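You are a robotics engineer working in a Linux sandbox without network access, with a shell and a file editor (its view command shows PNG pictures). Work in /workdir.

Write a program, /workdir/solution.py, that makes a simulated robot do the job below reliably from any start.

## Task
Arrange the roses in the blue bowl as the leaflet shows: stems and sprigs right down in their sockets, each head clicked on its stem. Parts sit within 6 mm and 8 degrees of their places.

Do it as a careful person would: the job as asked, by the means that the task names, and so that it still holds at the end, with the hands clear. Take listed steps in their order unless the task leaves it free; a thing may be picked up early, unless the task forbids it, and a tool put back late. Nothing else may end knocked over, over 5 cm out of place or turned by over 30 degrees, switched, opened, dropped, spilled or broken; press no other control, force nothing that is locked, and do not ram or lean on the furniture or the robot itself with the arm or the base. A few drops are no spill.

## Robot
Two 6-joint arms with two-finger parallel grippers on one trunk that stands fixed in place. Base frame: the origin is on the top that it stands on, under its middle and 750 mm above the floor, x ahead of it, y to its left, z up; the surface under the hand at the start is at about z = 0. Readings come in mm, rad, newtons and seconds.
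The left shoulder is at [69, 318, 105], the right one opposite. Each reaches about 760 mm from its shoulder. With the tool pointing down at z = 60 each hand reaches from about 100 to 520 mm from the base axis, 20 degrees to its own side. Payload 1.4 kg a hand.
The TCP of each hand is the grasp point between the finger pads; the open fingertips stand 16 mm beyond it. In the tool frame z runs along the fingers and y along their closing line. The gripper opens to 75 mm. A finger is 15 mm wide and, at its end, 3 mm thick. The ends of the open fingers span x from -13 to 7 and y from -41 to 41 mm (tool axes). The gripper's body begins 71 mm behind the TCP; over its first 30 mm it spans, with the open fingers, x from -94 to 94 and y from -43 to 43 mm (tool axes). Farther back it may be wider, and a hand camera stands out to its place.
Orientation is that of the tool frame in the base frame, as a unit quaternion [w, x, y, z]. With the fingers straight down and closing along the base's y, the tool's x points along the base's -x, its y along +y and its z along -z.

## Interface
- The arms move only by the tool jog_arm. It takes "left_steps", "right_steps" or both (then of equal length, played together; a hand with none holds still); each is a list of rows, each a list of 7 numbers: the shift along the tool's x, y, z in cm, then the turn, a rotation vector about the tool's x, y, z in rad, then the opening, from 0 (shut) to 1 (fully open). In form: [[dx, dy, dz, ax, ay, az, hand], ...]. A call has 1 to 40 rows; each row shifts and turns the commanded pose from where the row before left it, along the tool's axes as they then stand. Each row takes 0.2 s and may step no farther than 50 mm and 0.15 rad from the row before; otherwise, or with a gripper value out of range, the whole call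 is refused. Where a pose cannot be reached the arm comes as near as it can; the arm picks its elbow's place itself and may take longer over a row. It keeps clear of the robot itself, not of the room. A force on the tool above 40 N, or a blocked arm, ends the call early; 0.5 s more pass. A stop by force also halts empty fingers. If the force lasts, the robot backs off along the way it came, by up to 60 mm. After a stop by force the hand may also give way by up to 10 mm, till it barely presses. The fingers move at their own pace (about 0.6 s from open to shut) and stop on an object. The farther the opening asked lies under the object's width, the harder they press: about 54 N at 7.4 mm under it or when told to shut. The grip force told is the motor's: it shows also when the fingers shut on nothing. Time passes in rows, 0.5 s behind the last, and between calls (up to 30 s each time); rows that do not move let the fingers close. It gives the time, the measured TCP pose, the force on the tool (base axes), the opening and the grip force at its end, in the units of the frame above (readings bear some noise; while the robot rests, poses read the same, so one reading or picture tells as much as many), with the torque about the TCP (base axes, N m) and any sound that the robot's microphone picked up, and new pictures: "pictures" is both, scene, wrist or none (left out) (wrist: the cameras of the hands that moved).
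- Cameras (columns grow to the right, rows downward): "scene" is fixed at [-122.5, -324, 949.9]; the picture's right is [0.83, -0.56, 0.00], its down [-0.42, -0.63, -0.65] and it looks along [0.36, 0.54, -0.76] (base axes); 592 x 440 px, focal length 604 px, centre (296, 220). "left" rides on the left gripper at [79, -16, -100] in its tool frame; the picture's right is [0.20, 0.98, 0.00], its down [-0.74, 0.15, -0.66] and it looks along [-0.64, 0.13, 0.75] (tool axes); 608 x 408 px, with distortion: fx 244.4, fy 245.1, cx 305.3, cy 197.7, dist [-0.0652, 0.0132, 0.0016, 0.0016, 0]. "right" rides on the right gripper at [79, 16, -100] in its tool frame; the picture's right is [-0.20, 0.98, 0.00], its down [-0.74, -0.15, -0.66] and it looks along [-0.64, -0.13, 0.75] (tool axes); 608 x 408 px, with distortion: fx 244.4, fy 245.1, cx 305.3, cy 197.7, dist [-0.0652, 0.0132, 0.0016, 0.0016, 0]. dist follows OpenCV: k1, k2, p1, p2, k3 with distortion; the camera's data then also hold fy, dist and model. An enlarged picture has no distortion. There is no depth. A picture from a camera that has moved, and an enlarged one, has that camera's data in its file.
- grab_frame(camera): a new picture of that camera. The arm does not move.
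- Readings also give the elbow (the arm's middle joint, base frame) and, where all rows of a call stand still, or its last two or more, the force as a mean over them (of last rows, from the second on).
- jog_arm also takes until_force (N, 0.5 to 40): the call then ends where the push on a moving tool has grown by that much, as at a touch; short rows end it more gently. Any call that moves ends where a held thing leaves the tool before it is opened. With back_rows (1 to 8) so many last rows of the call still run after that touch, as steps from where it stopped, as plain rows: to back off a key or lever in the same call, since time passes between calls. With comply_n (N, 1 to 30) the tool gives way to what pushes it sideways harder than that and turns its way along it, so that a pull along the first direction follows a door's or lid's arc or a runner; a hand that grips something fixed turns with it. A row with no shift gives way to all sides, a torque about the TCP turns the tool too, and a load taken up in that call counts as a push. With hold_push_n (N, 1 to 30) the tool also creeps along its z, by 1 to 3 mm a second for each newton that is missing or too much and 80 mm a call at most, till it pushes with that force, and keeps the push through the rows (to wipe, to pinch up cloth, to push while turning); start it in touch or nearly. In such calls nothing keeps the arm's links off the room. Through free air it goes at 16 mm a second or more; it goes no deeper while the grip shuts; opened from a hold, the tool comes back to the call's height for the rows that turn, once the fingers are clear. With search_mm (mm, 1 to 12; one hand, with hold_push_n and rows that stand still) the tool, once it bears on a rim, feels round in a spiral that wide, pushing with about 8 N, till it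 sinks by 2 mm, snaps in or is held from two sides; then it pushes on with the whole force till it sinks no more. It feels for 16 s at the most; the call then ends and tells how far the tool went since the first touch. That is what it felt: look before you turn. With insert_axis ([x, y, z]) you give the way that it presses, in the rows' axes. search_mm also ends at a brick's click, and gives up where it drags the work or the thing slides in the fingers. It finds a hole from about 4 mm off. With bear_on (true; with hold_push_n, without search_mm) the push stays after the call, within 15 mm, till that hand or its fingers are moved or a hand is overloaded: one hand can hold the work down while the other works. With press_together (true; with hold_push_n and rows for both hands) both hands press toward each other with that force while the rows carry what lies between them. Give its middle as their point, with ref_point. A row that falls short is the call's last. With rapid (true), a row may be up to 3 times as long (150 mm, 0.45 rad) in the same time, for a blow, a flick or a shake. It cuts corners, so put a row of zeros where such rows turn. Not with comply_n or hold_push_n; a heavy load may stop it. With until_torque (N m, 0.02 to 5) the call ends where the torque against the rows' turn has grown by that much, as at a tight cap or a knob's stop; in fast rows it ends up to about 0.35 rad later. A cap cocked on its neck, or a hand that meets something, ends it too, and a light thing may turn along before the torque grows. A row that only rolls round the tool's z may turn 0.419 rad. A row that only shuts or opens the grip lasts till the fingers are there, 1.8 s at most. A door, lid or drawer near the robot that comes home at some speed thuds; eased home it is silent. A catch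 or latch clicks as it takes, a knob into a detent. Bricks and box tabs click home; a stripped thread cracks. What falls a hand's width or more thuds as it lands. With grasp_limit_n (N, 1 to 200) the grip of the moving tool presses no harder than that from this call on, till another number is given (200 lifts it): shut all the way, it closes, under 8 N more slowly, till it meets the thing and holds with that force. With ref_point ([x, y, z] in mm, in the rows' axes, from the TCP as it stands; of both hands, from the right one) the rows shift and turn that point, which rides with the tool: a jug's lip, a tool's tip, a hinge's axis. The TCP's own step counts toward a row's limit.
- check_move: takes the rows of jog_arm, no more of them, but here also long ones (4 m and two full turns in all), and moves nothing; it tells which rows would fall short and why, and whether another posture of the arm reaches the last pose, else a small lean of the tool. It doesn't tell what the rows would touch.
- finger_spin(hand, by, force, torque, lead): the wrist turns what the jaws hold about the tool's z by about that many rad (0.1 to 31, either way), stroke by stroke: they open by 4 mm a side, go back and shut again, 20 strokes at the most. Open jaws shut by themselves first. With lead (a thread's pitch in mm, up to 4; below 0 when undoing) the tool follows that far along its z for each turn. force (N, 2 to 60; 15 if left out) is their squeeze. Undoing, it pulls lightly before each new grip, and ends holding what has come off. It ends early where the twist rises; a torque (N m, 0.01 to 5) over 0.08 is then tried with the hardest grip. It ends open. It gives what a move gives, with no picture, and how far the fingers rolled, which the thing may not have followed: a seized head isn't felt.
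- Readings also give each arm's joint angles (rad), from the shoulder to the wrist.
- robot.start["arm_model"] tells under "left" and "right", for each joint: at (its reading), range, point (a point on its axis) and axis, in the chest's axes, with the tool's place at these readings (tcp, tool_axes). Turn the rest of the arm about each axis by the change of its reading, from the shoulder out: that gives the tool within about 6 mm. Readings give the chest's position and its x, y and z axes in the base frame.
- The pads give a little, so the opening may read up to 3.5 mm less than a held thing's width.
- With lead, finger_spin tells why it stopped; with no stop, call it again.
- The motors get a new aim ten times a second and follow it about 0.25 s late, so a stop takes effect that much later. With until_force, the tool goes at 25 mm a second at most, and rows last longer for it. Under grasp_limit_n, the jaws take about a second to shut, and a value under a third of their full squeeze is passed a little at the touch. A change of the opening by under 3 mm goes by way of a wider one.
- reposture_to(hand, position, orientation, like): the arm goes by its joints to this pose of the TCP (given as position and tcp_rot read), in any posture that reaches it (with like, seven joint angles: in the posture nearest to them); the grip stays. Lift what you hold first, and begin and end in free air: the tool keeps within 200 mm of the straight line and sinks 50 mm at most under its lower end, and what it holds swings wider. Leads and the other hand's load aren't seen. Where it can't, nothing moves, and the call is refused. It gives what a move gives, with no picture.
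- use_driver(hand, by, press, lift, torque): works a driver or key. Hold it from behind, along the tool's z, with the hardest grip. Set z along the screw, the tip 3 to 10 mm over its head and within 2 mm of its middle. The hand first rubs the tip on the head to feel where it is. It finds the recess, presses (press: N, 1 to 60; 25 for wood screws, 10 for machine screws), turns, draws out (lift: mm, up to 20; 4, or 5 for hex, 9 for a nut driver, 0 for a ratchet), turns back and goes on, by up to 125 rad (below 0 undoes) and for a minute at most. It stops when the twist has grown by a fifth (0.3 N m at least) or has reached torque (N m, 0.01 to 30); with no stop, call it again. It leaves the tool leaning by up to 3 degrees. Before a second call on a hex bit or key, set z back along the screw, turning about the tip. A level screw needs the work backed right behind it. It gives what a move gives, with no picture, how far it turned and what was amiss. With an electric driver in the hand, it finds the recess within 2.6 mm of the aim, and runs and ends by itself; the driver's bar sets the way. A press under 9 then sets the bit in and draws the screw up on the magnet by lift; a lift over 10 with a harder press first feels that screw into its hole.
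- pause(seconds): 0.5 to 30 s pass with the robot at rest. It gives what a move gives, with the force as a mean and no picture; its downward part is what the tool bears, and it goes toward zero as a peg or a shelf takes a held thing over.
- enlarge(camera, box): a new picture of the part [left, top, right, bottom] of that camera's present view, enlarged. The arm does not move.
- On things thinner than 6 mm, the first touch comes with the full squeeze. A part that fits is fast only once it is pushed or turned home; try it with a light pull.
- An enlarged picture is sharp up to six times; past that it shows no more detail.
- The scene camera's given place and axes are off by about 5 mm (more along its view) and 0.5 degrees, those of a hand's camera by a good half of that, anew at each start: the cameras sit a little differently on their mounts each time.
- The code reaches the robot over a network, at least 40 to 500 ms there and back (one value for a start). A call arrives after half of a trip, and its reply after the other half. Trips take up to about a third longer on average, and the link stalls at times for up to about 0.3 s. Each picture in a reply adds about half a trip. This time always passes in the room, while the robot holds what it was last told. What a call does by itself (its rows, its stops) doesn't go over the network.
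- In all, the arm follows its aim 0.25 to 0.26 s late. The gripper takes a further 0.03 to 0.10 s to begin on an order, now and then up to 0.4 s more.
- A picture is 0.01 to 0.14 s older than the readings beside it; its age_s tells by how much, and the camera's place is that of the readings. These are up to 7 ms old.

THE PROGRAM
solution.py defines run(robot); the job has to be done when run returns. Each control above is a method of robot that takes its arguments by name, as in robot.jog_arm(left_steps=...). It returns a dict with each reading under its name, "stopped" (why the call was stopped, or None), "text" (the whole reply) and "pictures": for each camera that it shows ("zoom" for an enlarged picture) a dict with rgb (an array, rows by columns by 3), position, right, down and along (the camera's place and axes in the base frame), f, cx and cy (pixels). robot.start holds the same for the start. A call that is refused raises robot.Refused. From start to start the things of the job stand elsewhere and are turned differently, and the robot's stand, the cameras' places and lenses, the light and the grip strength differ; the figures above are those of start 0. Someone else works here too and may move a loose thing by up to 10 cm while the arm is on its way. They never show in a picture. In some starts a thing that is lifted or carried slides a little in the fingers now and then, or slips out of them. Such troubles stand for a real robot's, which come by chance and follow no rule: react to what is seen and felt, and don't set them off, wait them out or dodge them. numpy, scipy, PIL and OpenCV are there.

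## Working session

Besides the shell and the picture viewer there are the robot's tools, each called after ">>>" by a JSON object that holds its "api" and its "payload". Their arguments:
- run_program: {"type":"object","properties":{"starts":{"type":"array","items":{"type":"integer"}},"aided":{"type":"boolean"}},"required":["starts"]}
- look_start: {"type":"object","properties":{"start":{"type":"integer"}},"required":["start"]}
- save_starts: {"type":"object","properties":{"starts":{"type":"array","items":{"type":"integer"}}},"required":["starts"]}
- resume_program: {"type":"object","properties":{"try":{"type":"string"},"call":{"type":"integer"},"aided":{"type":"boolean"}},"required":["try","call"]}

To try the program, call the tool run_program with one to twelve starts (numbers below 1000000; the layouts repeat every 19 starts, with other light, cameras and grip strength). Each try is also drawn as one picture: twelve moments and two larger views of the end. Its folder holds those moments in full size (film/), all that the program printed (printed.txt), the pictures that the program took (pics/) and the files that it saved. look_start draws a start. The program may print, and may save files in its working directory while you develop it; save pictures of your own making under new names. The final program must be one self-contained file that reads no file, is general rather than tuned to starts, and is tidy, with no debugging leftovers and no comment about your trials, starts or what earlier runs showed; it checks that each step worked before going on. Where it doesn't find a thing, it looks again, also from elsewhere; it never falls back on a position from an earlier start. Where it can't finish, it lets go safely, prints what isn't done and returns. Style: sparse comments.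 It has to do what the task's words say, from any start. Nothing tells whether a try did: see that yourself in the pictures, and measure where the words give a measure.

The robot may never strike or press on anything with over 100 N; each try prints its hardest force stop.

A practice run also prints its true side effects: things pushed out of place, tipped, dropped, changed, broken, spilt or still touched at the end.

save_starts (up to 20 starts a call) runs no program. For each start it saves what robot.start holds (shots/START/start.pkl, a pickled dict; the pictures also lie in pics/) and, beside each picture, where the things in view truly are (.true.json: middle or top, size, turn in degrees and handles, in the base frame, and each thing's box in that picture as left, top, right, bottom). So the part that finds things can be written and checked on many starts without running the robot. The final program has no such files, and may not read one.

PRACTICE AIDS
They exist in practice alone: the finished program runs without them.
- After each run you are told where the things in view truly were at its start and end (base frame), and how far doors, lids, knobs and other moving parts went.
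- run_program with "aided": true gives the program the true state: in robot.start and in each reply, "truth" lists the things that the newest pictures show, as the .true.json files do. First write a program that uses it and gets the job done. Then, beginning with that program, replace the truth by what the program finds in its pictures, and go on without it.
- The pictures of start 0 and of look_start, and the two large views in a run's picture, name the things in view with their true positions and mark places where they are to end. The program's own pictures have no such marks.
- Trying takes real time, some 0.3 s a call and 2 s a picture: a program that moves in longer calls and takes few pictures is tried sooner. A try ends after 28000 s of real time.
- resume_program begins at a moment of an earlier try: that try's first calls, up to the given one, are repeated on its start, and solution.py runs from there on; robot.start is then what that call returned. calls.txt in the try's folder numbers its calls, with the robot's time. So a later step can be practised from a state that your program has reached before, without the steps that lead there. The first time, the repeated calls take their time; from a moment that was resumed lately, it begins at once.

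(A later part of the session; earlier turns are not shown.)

```bash
cd /workdir; cat src/f_job.py; cat harness.py; cat solution.py; cat sol_dev.py
```

```text
# ---------------------------------------------------------------- the job

Plan = namedtuple('Plan', 'arm part slot pick opening tilt')
STEPS = ((STEM, (0, 1, 2)), (STEM, (3, 4, 5)), (SPRIG, (6, 7, 8)), (RED, (0, 1, 2)), (WHITE, (3, 4, 5)))
RISE, HOVER, RETREAT = 60, 22, 52


class Job:
    def __init__(self, robot):
        self.robot = robot
        self.arms = left, right = Arm(robot, 'left'), Arm(robot, 'right')
        left.mate, right.mate = right, left
        self.scene = picture_pose(robot.start['pictures']['scene'])
        self.loose, self.placed, self.holders = [], {}, []
        self.bowl = self.box = None
        self.floor = 165

    # -------- what stands where

    @property
    def middle(self):
        return apply(self.bowl, BOWL_MIDDLE)

    def socket(self, index):
        return SOCKETS[index].line.moved(self.bowl)

    def things(self, without=()):
        parts = [p.capsules() for p in self.loose + list(self.placed.values()) if p not in without]
        ring = apply(self.bowl, heading(np.arange(13) * np.pi / 6) * 48 + 66 * UP)
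        bowl = [capsule(a, b, 15) for a, b in zip(ring, ring[1:])] + [capsule(self.middle - 60 * UP, self.middle - 58 * UP, 54)]
        return np.concatenate([bowl + self.holders, *parts])

    def room(self, arm, without=(), mate=True, floor=None):
        capsules = [self.things(without), moved_capsules(self.bowl, TUBES)]
        if mate:
            capsules.append(arm.mate.body() + np.r_[np.zeros(6), 8])
        return Room(capsules, self.box, self.floor if floor is None else floor)

    # -------- moving

    def follow(self, arm, way):
        path, last = [], arm.aim
        for q in way:
            path += arm.between(last, q, .6 if arm.held else .8) + [q]
            last = q
        arm.play(path)

    def travel(self, arm, goal, insist=True):
        """Goes to the goal by a free way; if need be, the other arm is sent off first."""
        way = self.room(arm).route(arm, goal)
        if way is None and insist and not arm.mate.held:
            self.park(arm.mate)
            way = self.room(arm).route(arm, goal)
        if way is not None:
            self.follow(arm, way)
        elif insist:
            raise Trouble('no free way for the %s arm' % arm.name)
        return way is not None

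    def settle(self, arm, T, tolerance=.6, step=12):
        """Goes straight to a pose and comes to rest on it."""
        goal = arm.joints_for(T)
        for _ in range(3):
            arm.play(arm.straight(T, step)[:-1] + arm.wiggle(goal))
            arm.aim = arm.q
            if norm(arm.pose[:3, 3] - T[:3, 3]) < tolerance:
                break
        LOG('settle', arm.name, _, arm.pose[:3, 3] - T[:3, 3])  #dev

    def park(self, arm):
        away = np.sign(arm.pivots[0, 1])
        return self.travel(arm, np.r_[away * (1 if away * self.middle[1] > 0 else -.3), FOLDED], False)

    def make_way(self, arm, joints):
        """Sends the other arm off if it stands near these joint angles."""
        if Room([arm.mate.body()], self.box, -1000).clearance(arm, np.array(joints), 75, arm.held).min() < 30:
            self.park(arm.mate)

    # -------- looking

    def look(self, arm, point=None, radius=None, without=(), tag=''):
        """An enlarged picture round a point, or a whole one, from an arm's camera or else the scene camera."""
        name, pose = (arm.name, arm.camera) if arm else ('scene', self.scene)
        lens = self.robot.start['pictures'][name]
        size = vec(*lens['rgb'].shape[1::-1])
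        at, half = size / 2, size / 2
        if point is not None:
            c = apply(inverse(pose), point)
            K = np.array([[lens['f'], 0, lens['cx']], [0, lens.get('fy', lens['f']), lens['cy']], [0, 0, 1]], float)
            half = size * np.clip(lens['f'] * radius / max(c[2], 1) / size[1], 1 / 12, 1 / 2)
            at = cv2.projectPoints(c[None], np.zeros(3), np.zeros(3), K, np.array(lens.get('dist', np.zeros(5)), float))[0].ravel()
            at = np.clip(at, half, size - half)
        view = View(self.robot.enlarge(camera=name, box=np.r_[at - half, at + half].tolist())['pictures']['zoom'], pose)
        view.arm = arm
        parts = [p.capsules() for p in self.loose + list(self.placed.values()) if p not in without]
        parts += [a.held.moved(a.pose).capsules() for a in self.arms if a.held and a.held not in without]
        bodies = np.concatenate([MAST] + [a.body() for a in self.arms])
        bodies = bodies[capsule_gaps(view.eye, bodies) > 8]
        view.screens = np.concatenate([bodies, *parts])
        SAVE(self, view, tag)  #dev
        return view

    def fix(self, view, rough=0):
        """Registers a view on the bowl and calibrates its camera by that."""
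        before = view.pose
        if rough:
            swing_to_bowl(view, self.bowl, rough)
        covariance = register(view, self.bowl, *(((4, 3, 2, 1.5, 1), (20, 8)) if rough else ((3, 2, 1),)))
        LOG('fix', view.arm and view.arm.name, covariance is not None, apply(view.pose @ inverse(before), self.middle) - self.middle)  #dev
        if covariance is None:
            view.pose = before
        elif view.arm:
            view.arm.learn(view.pose, self.middle, covariance)
        else:
            self.scene = view.pose
        return covariance is not None

    def face(self, arm, target, turn, elevation, distance):
        """Brings the arm's camera to look at the target, turned by that much from the arm's own side."""
        own = rot(UP * turn * DEG) @ unit((arm.pivots[0] - target) * [1, 1, 0])
        wanted = target + distance * (own * np.cos(elevation * DEG) + UP * np.sin(elevation * DEG))
        _, q = viewpoint(arm, target, self.room(arm), lambda eyes: -norm(eyes - wanted, axis=1) / 150)
        if q is not None:
            self.travel(arm, q)
        return q is not None

    def calibrate(self):
        """Looks at the bowl from several sides with each hand. Gives the whole views taken there."""
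        for arm in self.arms:
            arm.play(arm.between(arm.aim, arm.aim - vec(0, .4, 0, 0, 0, 0)))
        shots = []
        for arm in self.arms:
            for turn, elevation, distance in ((0, 50, 290), (35, 40, 290), (-35, 40, 290), (15, 60, 240), (-15, 30, 330)):
                if len(arm.fixes) < 3 and self.face(arm, self.middle, turn, elevation, distance):
                    known = len(arm.fixes)
                    if self.fix(self.look(arm, self.middle, (110, 80, 75)[known], tag='cal'), (45, 18, 9)[known]):
                        shots.append((self.look(arm, tag='wide'), arm.q))
            if len(arm.fixes) < 2:
                raise Trouble('the %s camera does not find the bowl' % arm.name)
            self.face(arm, self.middle * [.5, .5, 0], 0, 55, 330)
            shots.append((self.look(arm, tag='wide'), arm.q))
            self.park(arm)
        for view, q in shots:
            view.pose = view.arm.true_pose(q) @ view.arm.true_mount()
        return [view for view, _ in shots]

    # -------- planning

    def seat(self, slot):
        """The line from where a part's foot enters its seat."""
        kind, index = slot
        return self.placed[STEM, index].line.slid(STEM.length) if kind in HEADS else self.socket(index)

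    def picks(self, arm, part, tilt, room):
        poses = hand_poses(part.line, part.kind.grip, tilt * DEG)
        return poses, room.rate(arm, poses, [0 * UP, RISE / 2 * UP, RISE * UP], min(part.kind.width + 24, 75))

    def places(self, arm, slot, held, room):
        """Tool poses that hold the part right down on its seat, and how good they are."""
        kind, seat = slot[0], self.seat(slot)
        R = frame(np.c_[(*normals(held.axis), held.axis)], held.foot)
        turns = rot(np.outer(np.arange(36) * 10 * DEG, seat.axis)) @ np.c_[(*normals(seat.axis), seat.axis)]
        poses = frame(turns, seat.at(-kind.depth)) @ inverse(R)
        score = room.rate(arm, poses, np.outer([0, 25, RETREAT], seat.axis), kind.width + 10)
        good = score > 0
        if good.any():
            eyes = (frame(p=seat.axis * (kind.depth + 8)) @ poses[good] @ arm.true_mount())[:, :3, 3]
            score[good] *= .3 + .7 * self.openness(eyes, slot)
        return poses, score

    def openness(self, eyes, slot, extra=np.zeros((0, 7))):
        kind, index = slot
        points = self.seat(slot).at(vec(-22, -12, -2, 9, 13) if kind in HEADS else vec(3, 10, 20, 32, 45))
        parts = [p.capsules() for key, p in self.placed.items() if key != (STEM, index)]
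        tubes = moved_capsules(self.bowl, np.delete(TUBES, index, 0))
        blockers = np.concatenate([tubes, extra, *parts]) + np.r_[np.zeros(6), 6]
        greens = np.concatenate([tubes[-3:], *parts, *[p.capsules() for p in self.loose]])
        return openness(eyes, points, blockers, greens[greens[:, 6] < 20] + np.r_[np.zeros(6), 5])

    def plan(self, part, slots):
        """The best arm, slot and grasp for a part, or None."""
        kind, best = part.kind, (0, None)
        liked = 35 if kind is STEM else 44
        for arm in self.arms:
            around = self.room(arm, [part], mate=False)
            for tilt in (28, 36, 44, 52, 60):
                bias = np.exp(-abs(tilt - liked) / 45 - norm(arm.pivots[0] - self.middle) / 800)
                if 20 * bias <= best[0]:
                    continue
                poses, scores = self.picks(arm, part, tilt, around)
                pick = poses[scores.argmax()]
                for rank, slot in enumerate(slots):
                    if scores.max() * bias * .7 ** rank > best[0]:
                        room = self.room(arm, [part, self.placed.get((STEM, slot[1]))], mate=False)
                        place = self.places(arm, slot, part.line.moved(inverse(pick)), room)[1].max()
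                        score = min(scores.max(), place) * bias * .7 ** rank
                        if score > best[0]:
                            best = score, Plan(arm, part, slot, pick, min(kind.width + 24, 75), tilt)
        LOG('plan', kind.name, part.line.foot, best[0], best[1] and (best[1].arm.name, best[1].slot[1], best[1].tilt))  #dev
        return best[1]

    # -------- picking

    def pick(self, plan):
        arm, part, kind = plan.arm, plan.part, plan.part.kind
        above = screw(RISE * UP) @ plan.pick
        self.make_way(arm, arm.joints_for(np.array([plan.pick, above])))
        arm.opening = plan.opening
        self.travel(arm, arm.joints_for(above))
        view = self.look(arm, part.line.at(kind.length * .6), 45, [part], tag='pre')
        shift = sight_shift(view, part)
        LOG('pre', shift)  #dev
        if shift is None:
            raise Trouble('the %s is not where it was' % kind.name)
        part.line = part.line.moved(screw(shift))
        self.settle(arm, screw(shift) @ plan.pick, 1.5)
        arm.grip(0)
        LOG('grip', arm.width)  #dev
        self.loose.remove(part)
        if not kind.width * .6 < arm.width < kind.width + 5:
            raise Trouble('the fingers missed the %s' % kind.name)
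        arm.held = Part(kind, part.line.moved(inverse(arm.pose)))
        arm.play(arm.straight(screw(RISE * UP) @ arm.true_pose(arm.aim), 10))

    # -------- placing

    def watch(self, arm, slot, pose):
        """Joint angles from which the other hand's camera sees the seat from the side, and how good that is."""
        kind, seat = slot[0], self.seat(slot)
        near = screw(seat.axis * (kind.depth + 8)) @ pose
        bodies = [arm.body(arm.joints_for(screw(seat.axis * d) @ pose), kind.width + 10) for d in (0, RETREAT)]
        room = self.room(arm.mate, mate=False)
        room.capsules = np.concatenate([room.capsules, *bodies])
        own = unit(np.cross(seat.axis, (near @ arm.true_mount())[:3, 3] - seat.foot))
        hand = arm.body(arm.joints_for(near), kind.width) - np.r_[np.zeros(6), 4]

        def quality(eyes):
            sight = unit(eyes - seat.foot)
            apart = norm(np.cross(unit(np.cross(seat.axis, sight)), own), axis=1)
            level = 1 - np.clip(abs(sight @ seat.axis - (0 if kind in HEADS else .25)) - .2, 0, 1) * 2
            return 4 * self.openness(eyes, slot, hand) * np.minimum(apart / .85, 1) * np.maximum(level, 0)

        return viewpoint(arm.mate, seat.foot, room, quality)

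    def stage(self, arm, slot):
        """Brings the held part over its seat, with the other hand watching."""
        kind, seat = slot[0], self.seat(slot)
        stem = self.placed.get((STEM, slot[1]))
        poses, scores = self.places(arm, slot, arm.held.line, self.room(arm, [stem], mate=False))
        best = (-np.inf, None, None)
        least = max(0, scores.max() * .4)
        while scores.max() > least and best[0] < 3.2:
            k = scores.argmax()
            worth, q = self.watch(arm, slot, poses[k])
            LOG('watch', k, scores[k], worth, q)  #dev
            if worth > best[0]:
                best = worth, q, poses[k]
            scores[(k + np.arange(-1, 2)) % len(scores)] = 0
        _, watcher, pose = best
        if watcher is None:
            raise Trouble('no way to hold the %s over its seat' % kind.name)
        hover = arm.joints_for(screw(seat.axis * (kind.depth + HOVER)) @ pose)
        if self.room(arm.mate).clearance(arm.mate, watcher[None], 75)[0] > 15:
            self.travel(arm.mate, watcher, False)
        self.travel(arm, hover)
        if norm(arm.mate.q - watcher) > .05:
            self.travel(arm.mate, watcher)

    def measure(self, arm, slot, first):
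        """Finds the held part, and a head's stem, in the pictures of both hands."""
        kind, index = slot
        stem, seat = self.placed.get((STEM, index)), self.seat(slot)
        centre = seat.at(14 if kind in HEADS else 18)
        views = [self.look(a, centre, 48, [arm.held, stem], tag='aim') for a in (arm, arm.mate)]
        if kind not in HEADS:
            for view in views:
                screens = view.screens
                view.screens = np.concatenate([screens, arm.held.moved(arm.pose).capsules() + np.r_[np.zeros(6), 2]])
                self.fix(view)
                view.screens = screens
        line = arm.held.line.moved(arm.pose)
        if kind in HEADS:
            top = fit_stem_top(views, stem.line)
            line = fit_head(views, line, kind, first)
            if top is None:
                raise Trouble('the top of the stem does not show')
            stem.line = top
        else:
            line = fit_rod(views, line, kind, first)
        if line is None:
            raise Trouble('the %s does not show in the hand' % kind.name)
        arm.held.line = line.moved(inverse(arm.pose))
        LOG('held', arm.held.line.at(kind.grip), arm.held.line.axis)  #dev
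        return line

    def align(self, arm, slot):
        """Sets the held part's foot just over its seat."""
        kind = slot[0]
        for attempt in range(6):
            line = self.measure(arm, slot, attempt == 0)
            seat = self.seat(slot)
            miss, slant, height = seat.gap(line.foot), angle(line.axis, seat.axis), (line.foot - seat.foot) @ seat.axis
            LOG('align', across(line.foot - seat.foot, seat.axis), 'slant %.1f height %.1f' % (slant / DEG, height))  #dev
            if miss < 1.2 and slant < 2.5 * DEG and height < 11 and attempt:
                return line
            self.settle(arm, screw(seat.at(7) - line.foot, turn_onto(line.axis, seat.axis), line.foot) @ arm.pose)
        raise Trouble('the %s does not come to lie over its seat' % kind.name)

    def push(self, arm, slot, depth, step):
        """Commands the held part's foot to that depth in its seat. Gives the reply and the depth reached."""
        seat = self.seat(slot)
        line = arm.held.line.moved(arm.true_pose(arm.aim))
        start = min((line.foot - seat.foot) @ seat.axis, 4)
        path, home = [], arm.aim
        for s in (start, -depth):
            T = screw(seat.at(s) - line.foot) @ arm.true_pose(home)
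            path += arm.straight(T, step)
            arm.aim = path[-1]
        arm.aim = home
        reply = arm.play(path)
        reached = (seat.foot - arm.held.line.moved(arm.pose).foot) @ seat.axis
        LOG('push', depth, 'reached %.1f' % reached, across(arm.held.line.moved(arm.pose).foot - seat.foot, seat.axis), arm.force, arm.width, HEARD(reply))  #dev
        return reply, reached

    def insert(self, arm, slot):
        kind = slot[0]
        if kind in HEADS:
            for depth in (6, 12, 18, 24, 30):
                reply, reached = self.push(arm, slot, depth, 2)
                if 'click' in reply['text']:
                    break
        else:
            self.push(arm, slot, 9, 2)
            self.push(arm, slot, kind.depth + 6, 4)

    def release(self, arm, slot):
        kind, seat = slot[0], self.seat(slot)
        arm.play(arm.straight(arm.pose, 5))
        arm.grip(arm.width + 11)
        arm.held = None
        self.placed[slot] = Part(kind, seat.slid(-kind.depth))
        arm.play(arm.straight(screw(seat.axis * RETREAT) @ arm.true_pose(arm.aim), 10))

    def check(self, arm, slot):
        part = self.placed[slot]
        stem = self.placed.get((STEM, slot[1]))
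        views = [self.look(a, part.line.at(part.kind.length * .65), 62, [part, stem], tag='done') for a in (arm, arm.mate)]
        if part.kind is STEM:
            line = fit_stem_top(views, part.line)
            LOG('seated', line and line.at(122) - part.line.at(122))  #dev
            part.line = line or part.line

    def place(self, plan):
        self.pick(plan)
        self.stage(plan.arm, plan.slot)
        self.align(plan.arm, plan.slot)
        self.insert(plan.arm, plan.slot)
        self.release(plan.arm, plan.slot)
        self.check(plan.arm, plan.slot)

    def work(self):
        self.find_bowl()
        self.take_stock(self.calibrate() + [self.look(None, self.middle, 260, tag='wide')])
        for kind, indices in STEPS:
            for _ in indices:
                slots = [(kind, i) for i in indices if (kind, i) not in self.placed]
                slots.sort(key=lambda slot: -min(norm(self.seat(slot).foot - a.pivots[0]) for a in self.arms))
                parts = sorted((p for p in self.loose if p.kind is kind), key=lambda p: (not p.upright, norm(p.spot - self.middle)))
                plan = next(filter(None, (self.plan(p, slots) for p in parts)), None)
                if plan:
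                    self.place(plan)
        for arm in self.arms:
            self.park(arm)

    def find_bowl(self):
        """Finds the bowl in the scene camera's picture; that sets the frame all else is measured in."""
        for spot in blue_spots(self.look(None)):
            view = self.look(None, spot, 100, tag='bowl')
            bowl = place_bowl(view, spot)
            if register(view, bowl, (4, 3, 2, 1.5, 1), (5, 2)) is not None:
                seen = self.scene @ inverse(view.pose) @ bowl
                self.bowl = frame(rot(UP * rotvec(seen[:3, :3])[2]), bowl[:3, 3])
                self.scene = self.bowl @ inverse(bowl) @ view.pose
                self.box = self.middle[:2] + [[-400, -230], [200, 210]]
                LOG('bowl', bowl[:3, 3], rotvec(bowl[:3, :3]) / DEG, rotvec(seen[:3, :3]) / DEG, seen[:3, 3])  #dev
                return
        raise Trouble('the bowl is not to be seen')

    def take_stock(self, views):
        self.loose = TRUE_PARTS(self)
        self.holders = [capsule(p.line.foot, p.line.at(15), 9) for p in self.loose if p.kind not in HEADS and p.upright]
        spots = np.array([p.line.foot[:2] for p in self.loose] + [self.middle[:2]])
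        self.box = np.array([spots.min(0) - 120, spots.max(0) + [40, 60]])
        self.floor = BOARD_Z
"""development wrapper: logging, saved views, truth"""
import main, pickle, time, traceback, json, cv2, os
from main import *
np.set_printoptions(precision=2,suppress=True,linewidth=200)
S=type('S',(),{})(); S.n=0; S.clock=0; S.views=[]
def LOG(*a):
    print('[%d %.0fs cpu%.0f]'%(S.n,S.clock,time.process_time()),*['%.2f'%x if isinstance(x,(float,np.floating)) else x for x in a],file=S.f,flush=True)
def SAVE(job,view,tag):
    k=len(S.views); name='%03d_%s_%s'%(k,tag,view.arm.name[0] if view.arm else 's')
    S.views.append(dict(name=name,view=view,call=S.n,bowl=job.bowl,held=[a.held and a.held.moved(a.pose) for a in job.arms],placed={(k[0].name,k[1]):Part(p.kind,p.line) for k,p in job.placed.items()},loose=[Part(p.kind,p.line) for p in job.loose],tools=[a.pose for a in job.arms]))
    cv2.imwrite('v/'+name+'.png',view.rgb[...,::-1]); flush(2)
def flush(keep=0):
    with open('views.pkl','ab') as f:
        for d in S.views[:len(S.views)-keep]:
            if 'view' in d and (keep==0 or 'wide' not in d['name'] or len(S.views)-int(d['name'][:3])>24):
                v=d.pop('view'); d.update(f=v.f,centre=v.centre,pose=v.pose,screens=v.screens,gains=v.gains); pickle.dump(d,f)
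def HEARD(r):
    return [l for l in r['text'].split('\n') if l.split(':')[0] not in S.keys and 'allow' not in l and 'mean' not in l]
def TRUE_PARTS(job):
    T=S.truth; st=[t['centre'] for t in T if t['name']=='rose stem']; B=vec(min(x[0] for x in st)+75,st[0][1]-155,0); out=[]
    for t in T:
        k={'rose stem':STEM,'green sprig':SPRIG,'red rose head':RED,'white rose head':WHITE}.get(t['name'])
        if k and t['tilt']<10: out.append(Part(k,Line(apply(job.bowl@frame(rot(-UP*np.round(rotvec(job.bowl[:3,:3])[2]/(120*DEG))*120*DEG)),vec(*t['centre'])-UP*k.length/2-B),UP)))
    return out
main.LOG,main.SAVE,main.HEARD,main.TRUE_PARTS=LOG,SAVE,HEARD,TRUE_PARTS
class Spy:
    def __init__(s,r): s.r=r; s.start=r.start; s.Refused=r.Refused
    def __getattr__(s,name):
        def call(**k):
            S.n+=1; r=getattr(s.r,name)(**k); S.clock=r.get('clock',S.clock)
            if name=='jog_arm' and (r['stopped'] or HEARD(r)): LOG('  reply',r['stopped'],HEARD(r))
            return r
        return call
def wrap(robot,fn):
    os.makedirs('v',exist_ok=True); S.f=open('out.txt','w'); S.truth=robot.start.get('truth'); S.keys=set(robot.start)
    try: fn(Spy(robot))
    except Exception: LOG(traceback.format_exc()); print(traceback.format_exc()[-300:])
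    finally: flush()
def draw(job,extra,name):
    im=np.full((700,1300,3),255,np.uint8)
    sets=[(job.things(),(0,140,0)),(MAST,(90,90,90))]+[(a.body(),c) for a,c in zip(job.arms,((255,0,0),(0,0,255)))]+[(e,(255,0,255)) for e in extra]
    for caps,col in sets:
        ov=im.copy()
        for c in caps:
            for f in (lambda p:(int(400-p[1]*.7),int(560-p[0]*.7)),lambda p:(int(1000-p[1]*.6),int(600-p[2]*.6))):
                cv2.line(ov,f(c[:3]),f(c[3:6]),col,max(1,int(c[6]*1.3)))
        im=cv2.addWeighted(im,.55,ov,.45,0)
    cv2.imwrite(name,im)
_travel=Job.travel
def travel(self,arm,goal,*a):
    try: ok=_travel(self,arm,goal,*a)
    except Trouble: draw(self,[arm.body(goal)],'fail%d.png'%S.n); raise
    if not ok: draw(self,[arm.body(goal)],'fail%d.png'%S.n)
    return ok
Job.travel=travel
import sys
sys.path.insert(0,'/workdir')
import harness, main, pickle
def job(r):
    j=main.Job(r); j.find_bowl(); vs=j.calibrate(); vs.append(j.look(None,j.middle*[.85,.85,0],300,tag='wide'))
    pickle.dump(r.start['truth'],open('truth.pkl','wb'))
def run(robot):
    harness.wrap(robot, job)
import sys
sys.path.insert(0,'/workdir')
import harness, main
def run(robot):
    harness.wrap(robot, lambda r: main.Job(r).work())
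```

```bash
cd /workdir; cat tools/lv.py; for d in runs/010_*; do echo $d; cat $d/out.txt | head -20; done | head -130; ls runs/010_start4/v
```

```text
import sys; sys.path.insert(0,'/workdir')
import pickle,cv2,numpy as np,main,harness
from main import *
main.LOG=lambda *a:None
def load(run):
    out={}
    with open(f'/workdir/runs/{run}/views.pkl','rb') as f:
        while True:
            try: d=pickle.load(f)
            except EOFError: break
            d['run']=run; out[int(d['name'][:3])]=d
    return dict(sorted(out.items()))
def view(d):
    rgb=cv2.imread(f"/workdir/runs/{d['run']}/v/{d['name']}.png")[...,::-1].copy()
    v=View(dict(rgb=rgb,f=d['f'],cx=d['centre'][0]+.5,cy=d['centre'][1]+.5),d['pose'],d['gains']); v.screens=d['screens']; v.name=d['run'][4:]+' '+d['name']; return v
def sheet(ims,names,n=3,sc=.7,out='/tmp/a.png',gamma=.8):
    o=[]
    for r,k in zip(ims,names):
        im=np.zeros((410,608,3),np.uint8)
        if r.ndim==2: r=np.dstack([np.clip(r*255,0,255).astype(np.uint8)]*3)
        if not k.endswith('_s'): r=r[::-1,::-1]
        r=(255*(r[:410,:608,::-1]/255.)**gamma).astype(np.uint8); im[:r.shape[0],:r.shape[1]]=r
        im=cv2.resize(im,None,fx=sc,fy=sc,interpolation=cv2.INTER_AREA); cv2.putText(im,k,(5,15),0,.5,(0,255,255),1); o.append(im)
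    while len(o)%n: o.append(o[0]*0)
    cv2.imwrite(out,np.vstack([np.hstack(o[i:i+n]) for i in range(0,len(o),n)]))
def dots(im,px,col):
    for p in np.atleast_2d(px): cv2.circle(im,(int(round(p[0])),int(round(p[1]))),1,col,-1)
if __name__=='__main__':
    n,sc=int(sys.argv[1]),float(sys.argv[2]); vs=[]
    for a in sys.argv[3:]:
        if 'start' in a: D=load(a)
        elif a.isdigit(): vs.append(view(D[int(a)]))
        else: vs+=[view(d) for d in D.values() if a in d['name']]
    sheet([v.rgb for v in vs],[v.name for v in vs],n,sc)
runs/010_start1
[4 0s cpu4] bowl [316.76 257.88   0.  ] [  0.   0. 116.] [ -0.01  -0.13 119.95] [316.06 254.9    3.93]
[8 11s cpu5] fix left True [ 3.5   2.58 11.91]
[11 15s cpu6] fix left True [-2.84 -4.03 -3.13]
[14 20s cpu6] fix left True [ 0.39  2.57 -1.41]
[20 34s cpu8] fix right True [  5.69 -12.13 -18.23]
[23 41s cpu8] fix right True [-0.68  1.65 -1.03]
[26 46s cpu9] fix right True [-0.76  0.04 -1.9 ]
runs/010_start11
[2 0s cpu2] bowl [314.77 209.21   0.  ] [0. 0. 4.] [0.47 0.31 0.13] [313.65 209.23   3.54]
[6 8s cpu3] fix left True [-6.55 -3.86 -8.64]
[9 12s cpu4] fix left True [ 4.51 11.7   1.47]
[12 15s cpu5] fix left True [2.85 2.33 0.94]
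[18 29s cpu6] fix right True [ -0.67 -10.99 -12.65]
[21 34s cpu7] fix right True [-3.04 -0.21 -4.58]
[24 38s cpu8] fix right True [-0.51 -0.38 -2.37]
runs/010_start13
[2 0s cpu2] bowl [264.22 204.79   0.  ] [0. 0. 0.] [-0.09 -0.02 -0.18] [264.01 204.51   1.1 ]
[6 8s cpu3] fix left True [-13.04  -2.26  -6.79]
[9 12s cpu4] fix left True [ 3.36  6.96 -0.71]
[12 16s cpu5] fix left True [ 1.08 -3.14  0.47]
[18 30s cpu6] fix right True [-4.61 -0.75  2.81]
[21 35s cpu7] fix right True [-4.44  0.93  0.29]
[24 39s cpu8] fix right True [-3.38  1.35 -4.36]
runs/010_start14
[2 0s cpu2] bowl [325.37 209.97   0.  ] [0. 0. 0.] [ 0.16 -0.4  -0.41] [323.15 206.22   2.87]
[6 7s cpu3] fix left True [ 4.61  7.88 -3.66]
[9 10s cpu4] fix left True [ 2.64  1.36 -0.45]
[12 14s cpu5] fix left True [ 2.02 -3.24  1.75]
[18 27s cpu6] fix right True [ 9.63 -1.01 -1.4 ]
[21 31s cpu7] fix right True [-0.92  1.78  0.25]
[24 35s cpu8] fix right True [-0.72  0.89 -2.28]
runs/010_start16
[2 0s cpu3] bowl [322.85 200.63   0.  ] [0. 0. 0.] [-0.09 -0.14 -0.04] [323.   199.83   0.45]
[6 8s cpu4] fix left True [ 8.17 -6.53 -1.59]
[9 12s cpu4] fix left True [ 2.52  9.14 -1.01]
[12 16s cpu5] fix left True [2.2  0.16 1.26]
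[18 29s cpu6] fix right True [  9.66 -24.06 -13.54]
[21 34s cpu7] fix right True [0.3  4.13 1.22]
[24 37s cpu8] fix right True [-1.31  0.89 -3.56]
runs/010_start2
[2 0s cpu2] bowl [300.99 224.84   0.  ] [0. 0. 0.] [-0.67  0.79 -0.12] [304.06 231.51 -10.57]
[6 8s cpu3] fix left True [ -9.61 -27.5    5.35]
[9 12s cpu4] fix left True [ -3.73 -16.03   1.76]
[12 15s cpu5] fix left True [-1.48 -3.34 -0.68]
[18 32s cpu6] fix right True [ -6.31 -26.56  -0.94]
[21 38s cpu7] fix right True [-9.43  7.02 -2.06]
[24 43s cpu8] fix right True [-0.5   0.27 -1.69]
runs/010_start3
[2 0s cpu3] bowl [311.4  212.49   0.  ] [0. 0. 4.] [0.19 0.48 0.16] [313.69 219.23  -5.46]
[6 9s cpu4] fix left True [-6.94 -2.85  2.59]
[9 15s cpu5] fix left True [-0.38  4.41 -0.91]
[12 19s cpu5] fix left True [1.15 0.11 1.77]
[18 35s cpu7] fix right True [  3.51   1.2  -16.12]
[21 41s cpu7] fix right True [0.23 1.14 0.76]
[24 45s cpu8] fix right True [ 2.4  -0.41 -2.34]
runs/010_start4
[2 0s cpu2] bowl [332.8  261.94   0.  ] [0. 0. 0.] [ 0.38 -0.11 -0.26] [326.87 253.48  10.5 ]
[6 8s cpu3] fix left True [14.85  9.63 -1.86]
[9 12s cpu4] fix left True [3.1  5.97 1.48]
[12 16s cpu5] fix left True [ 1.19 -0.54 -0.64]
[18 30s cpu6] fix right True [ 9.68 -3.05 -7.23]
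[21 37s cpu7] fix right True [1.81 4.33 4.72]
[24 42s cpu7] fix right True [-0.43 -0.33 -2.87]
runs/010_start5
[2 0s cpu2] bowl [318.74 205.98   0.  ] [0. 0. 4.] [-0.08 -0.59  0.07] [318.48 204.52   1.27]
[6 7s cpu3] fix left True [ 2.19 -1.14  1.54]
[9 10s cpu4] fix left True [-2.6  -1.98 -1.18]
[12 14s cpu5] fix left True [2.9  0.74 1.74]
[18 26s cpu6] fix right True [ 3.94  1.51 -0.98]
[21 31s cpu7] fix right True [-4.12  5.19  2.32]
[24 34s cpu8] fix right True [-1.18  0.79 -3.74]
runs/010_start7
[2 0s cpu2] bowl [316.22 203.45   0.  ] [0. 0. 4.] [ 0.54  0.35 -0.64] [315.61 206.75   0.81]
[6 8s cpu3] fix left True [ 6.07 -3.07  2.52]
[9 12s cpu4] fix left True [-1.13  0.03  0.42]
[12 16s cpu5] fix left True [-0.86 -3.22  0.37]
[18 30s cpu6] fix right True [-2.97 -0.02  2.53]
[21 36s cpu7] fix right True [ 5.1  -2.23  1.07]
[24 40s cpu8] fix right True [-0.23  0.85 -2.49]
runs/010_start8
[2 0s cpu2] bowl [311.11 202.78   0.  ] [0. 0. 4.] [-0.05  0.43  0.07] [306.83 199.22   7.32]
[6 7s cpu3] fix left True [-4.21 -3.28  9.37]
[9 10s cpu4] fix left True [-5.05 -7.1  -0.3 ]
[12 14s cpu5] fix left True [-1.34 -0.18 -1.55]
[18 28s cpu6] fix right True [-15.73 -13.24   4.13]
[21 33s cpu7] fix right True [-7.57 -1.02 -4.07]
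[24 37s cpu8] fix right True [-2.4   0.53 -3.58]
runs/010_start9
[2 0s cpu2] bowl [271.89 196.46  -0.  ] [0. 0. 0.] [ 0.07 -0.2  -0.13] [272.28 196.81   0.7 ]
[6 8s cpu3] fix left True [ -6.74 -16.45 -14.  ]
[9 13s cpu4] fix left True [ 7.96 18.96  0.21]
[12 17s cpu5] fix left True [-1.06  2.64 -1.66]
[18 33s cpu6] fix right True [ 2.3  -5.93 -1.43]
[21 38s cpu7] fix right True [ 4.06 -0.16 -1.49]
[24 43s cpu8] fix right True [-3.78  2.02 -0.81]
000__s.png
001_bowl_s.png
002_cal_l.png
003_wide_l.png
004_cal_l.png
005_wide_l.png
006_cal_l.png
007_wide_l.png
008_wide_l.png
009_cal_r.png
010_wide_r.png
011_cal_r.png
012_wide_r.png
013_cal_r.png
014_wide_r.png
015_wide_r.png
016_wide_s.png
```

```bash
cd /workdir; python tools/lv.py 3 1.0 010_start4 wide
```

```text
(no output)
```

View /tmp/a.png

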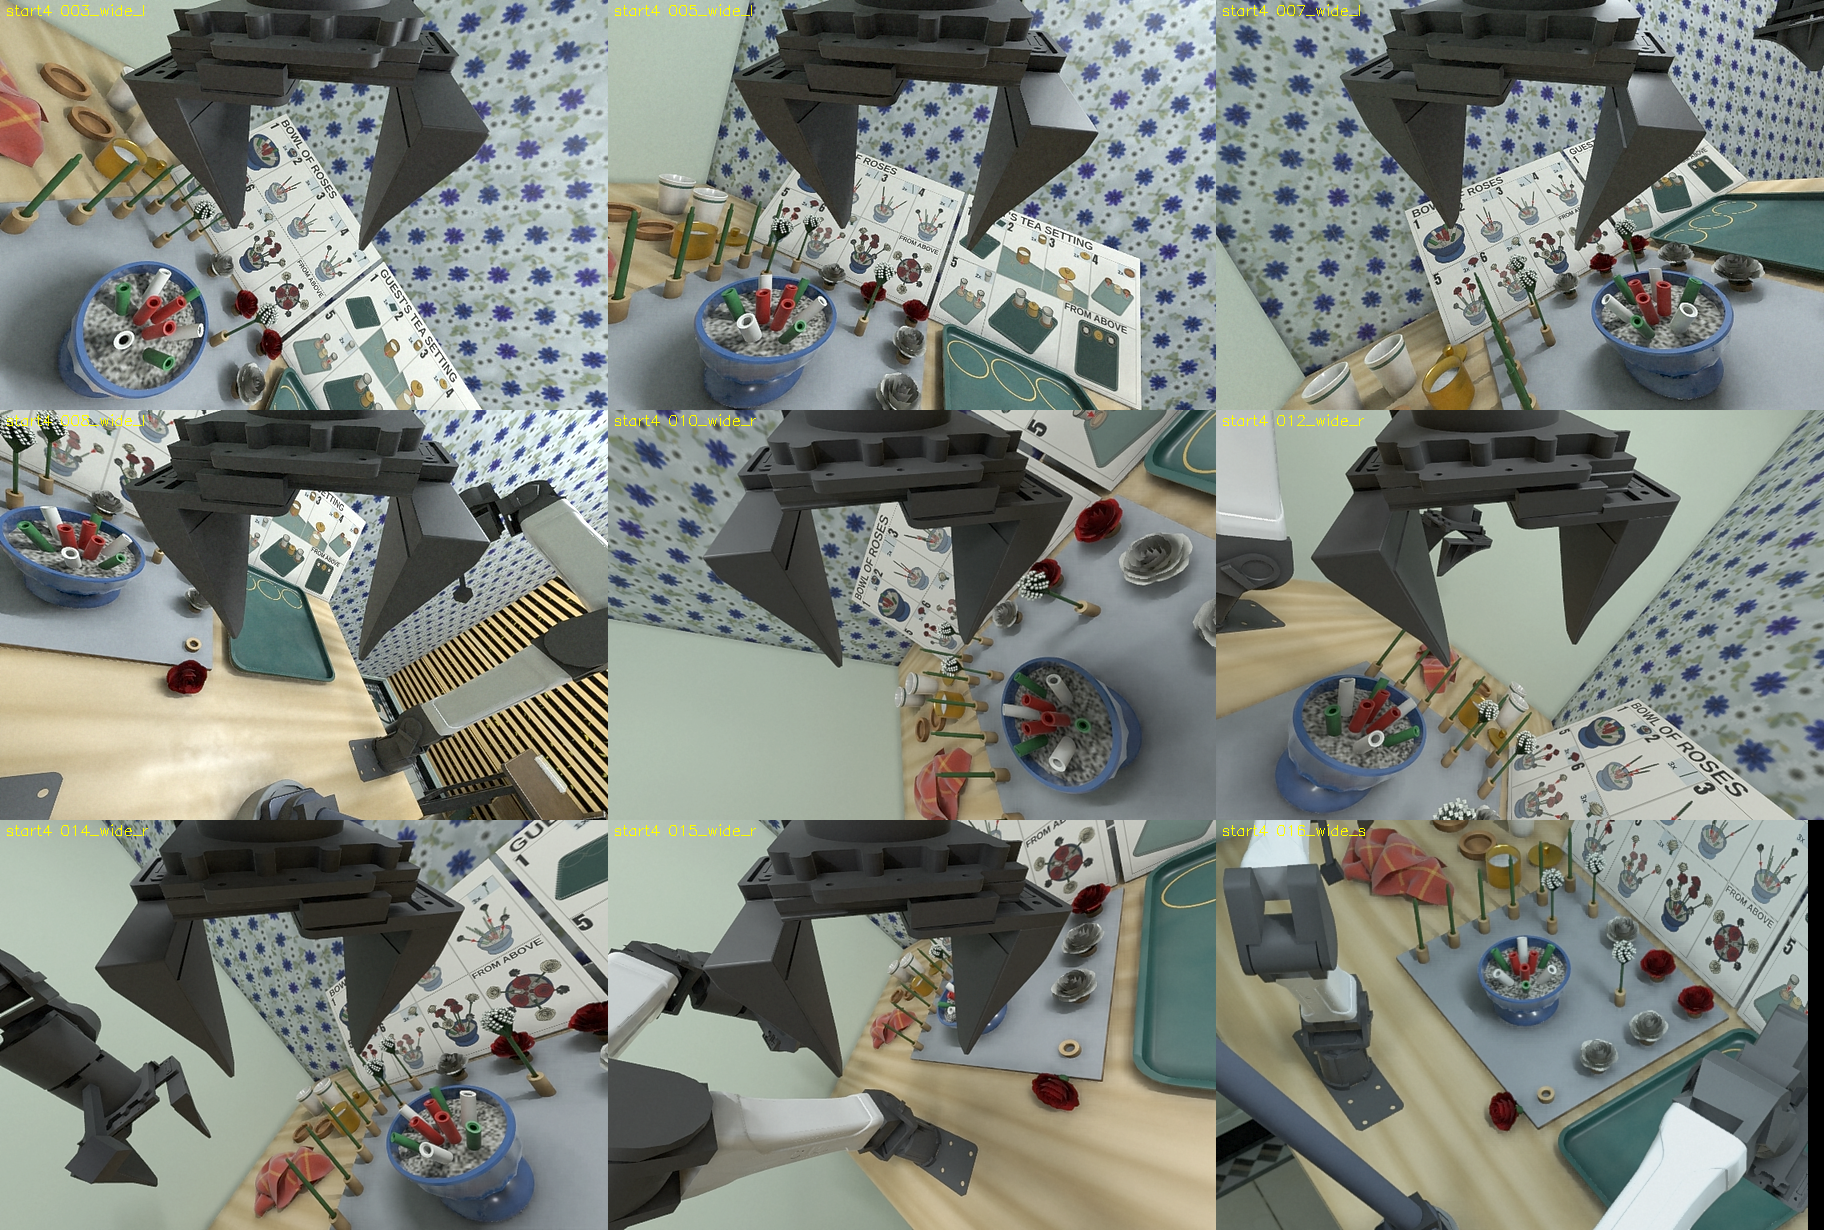

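```bash
cd /workdir; python tools/lv.py 3 1.0 $(for s in 1 2 3 5 7 8 9 11 13 14 16; do echo 010_start$s wide_s; done)
```

```text
(no output)
```

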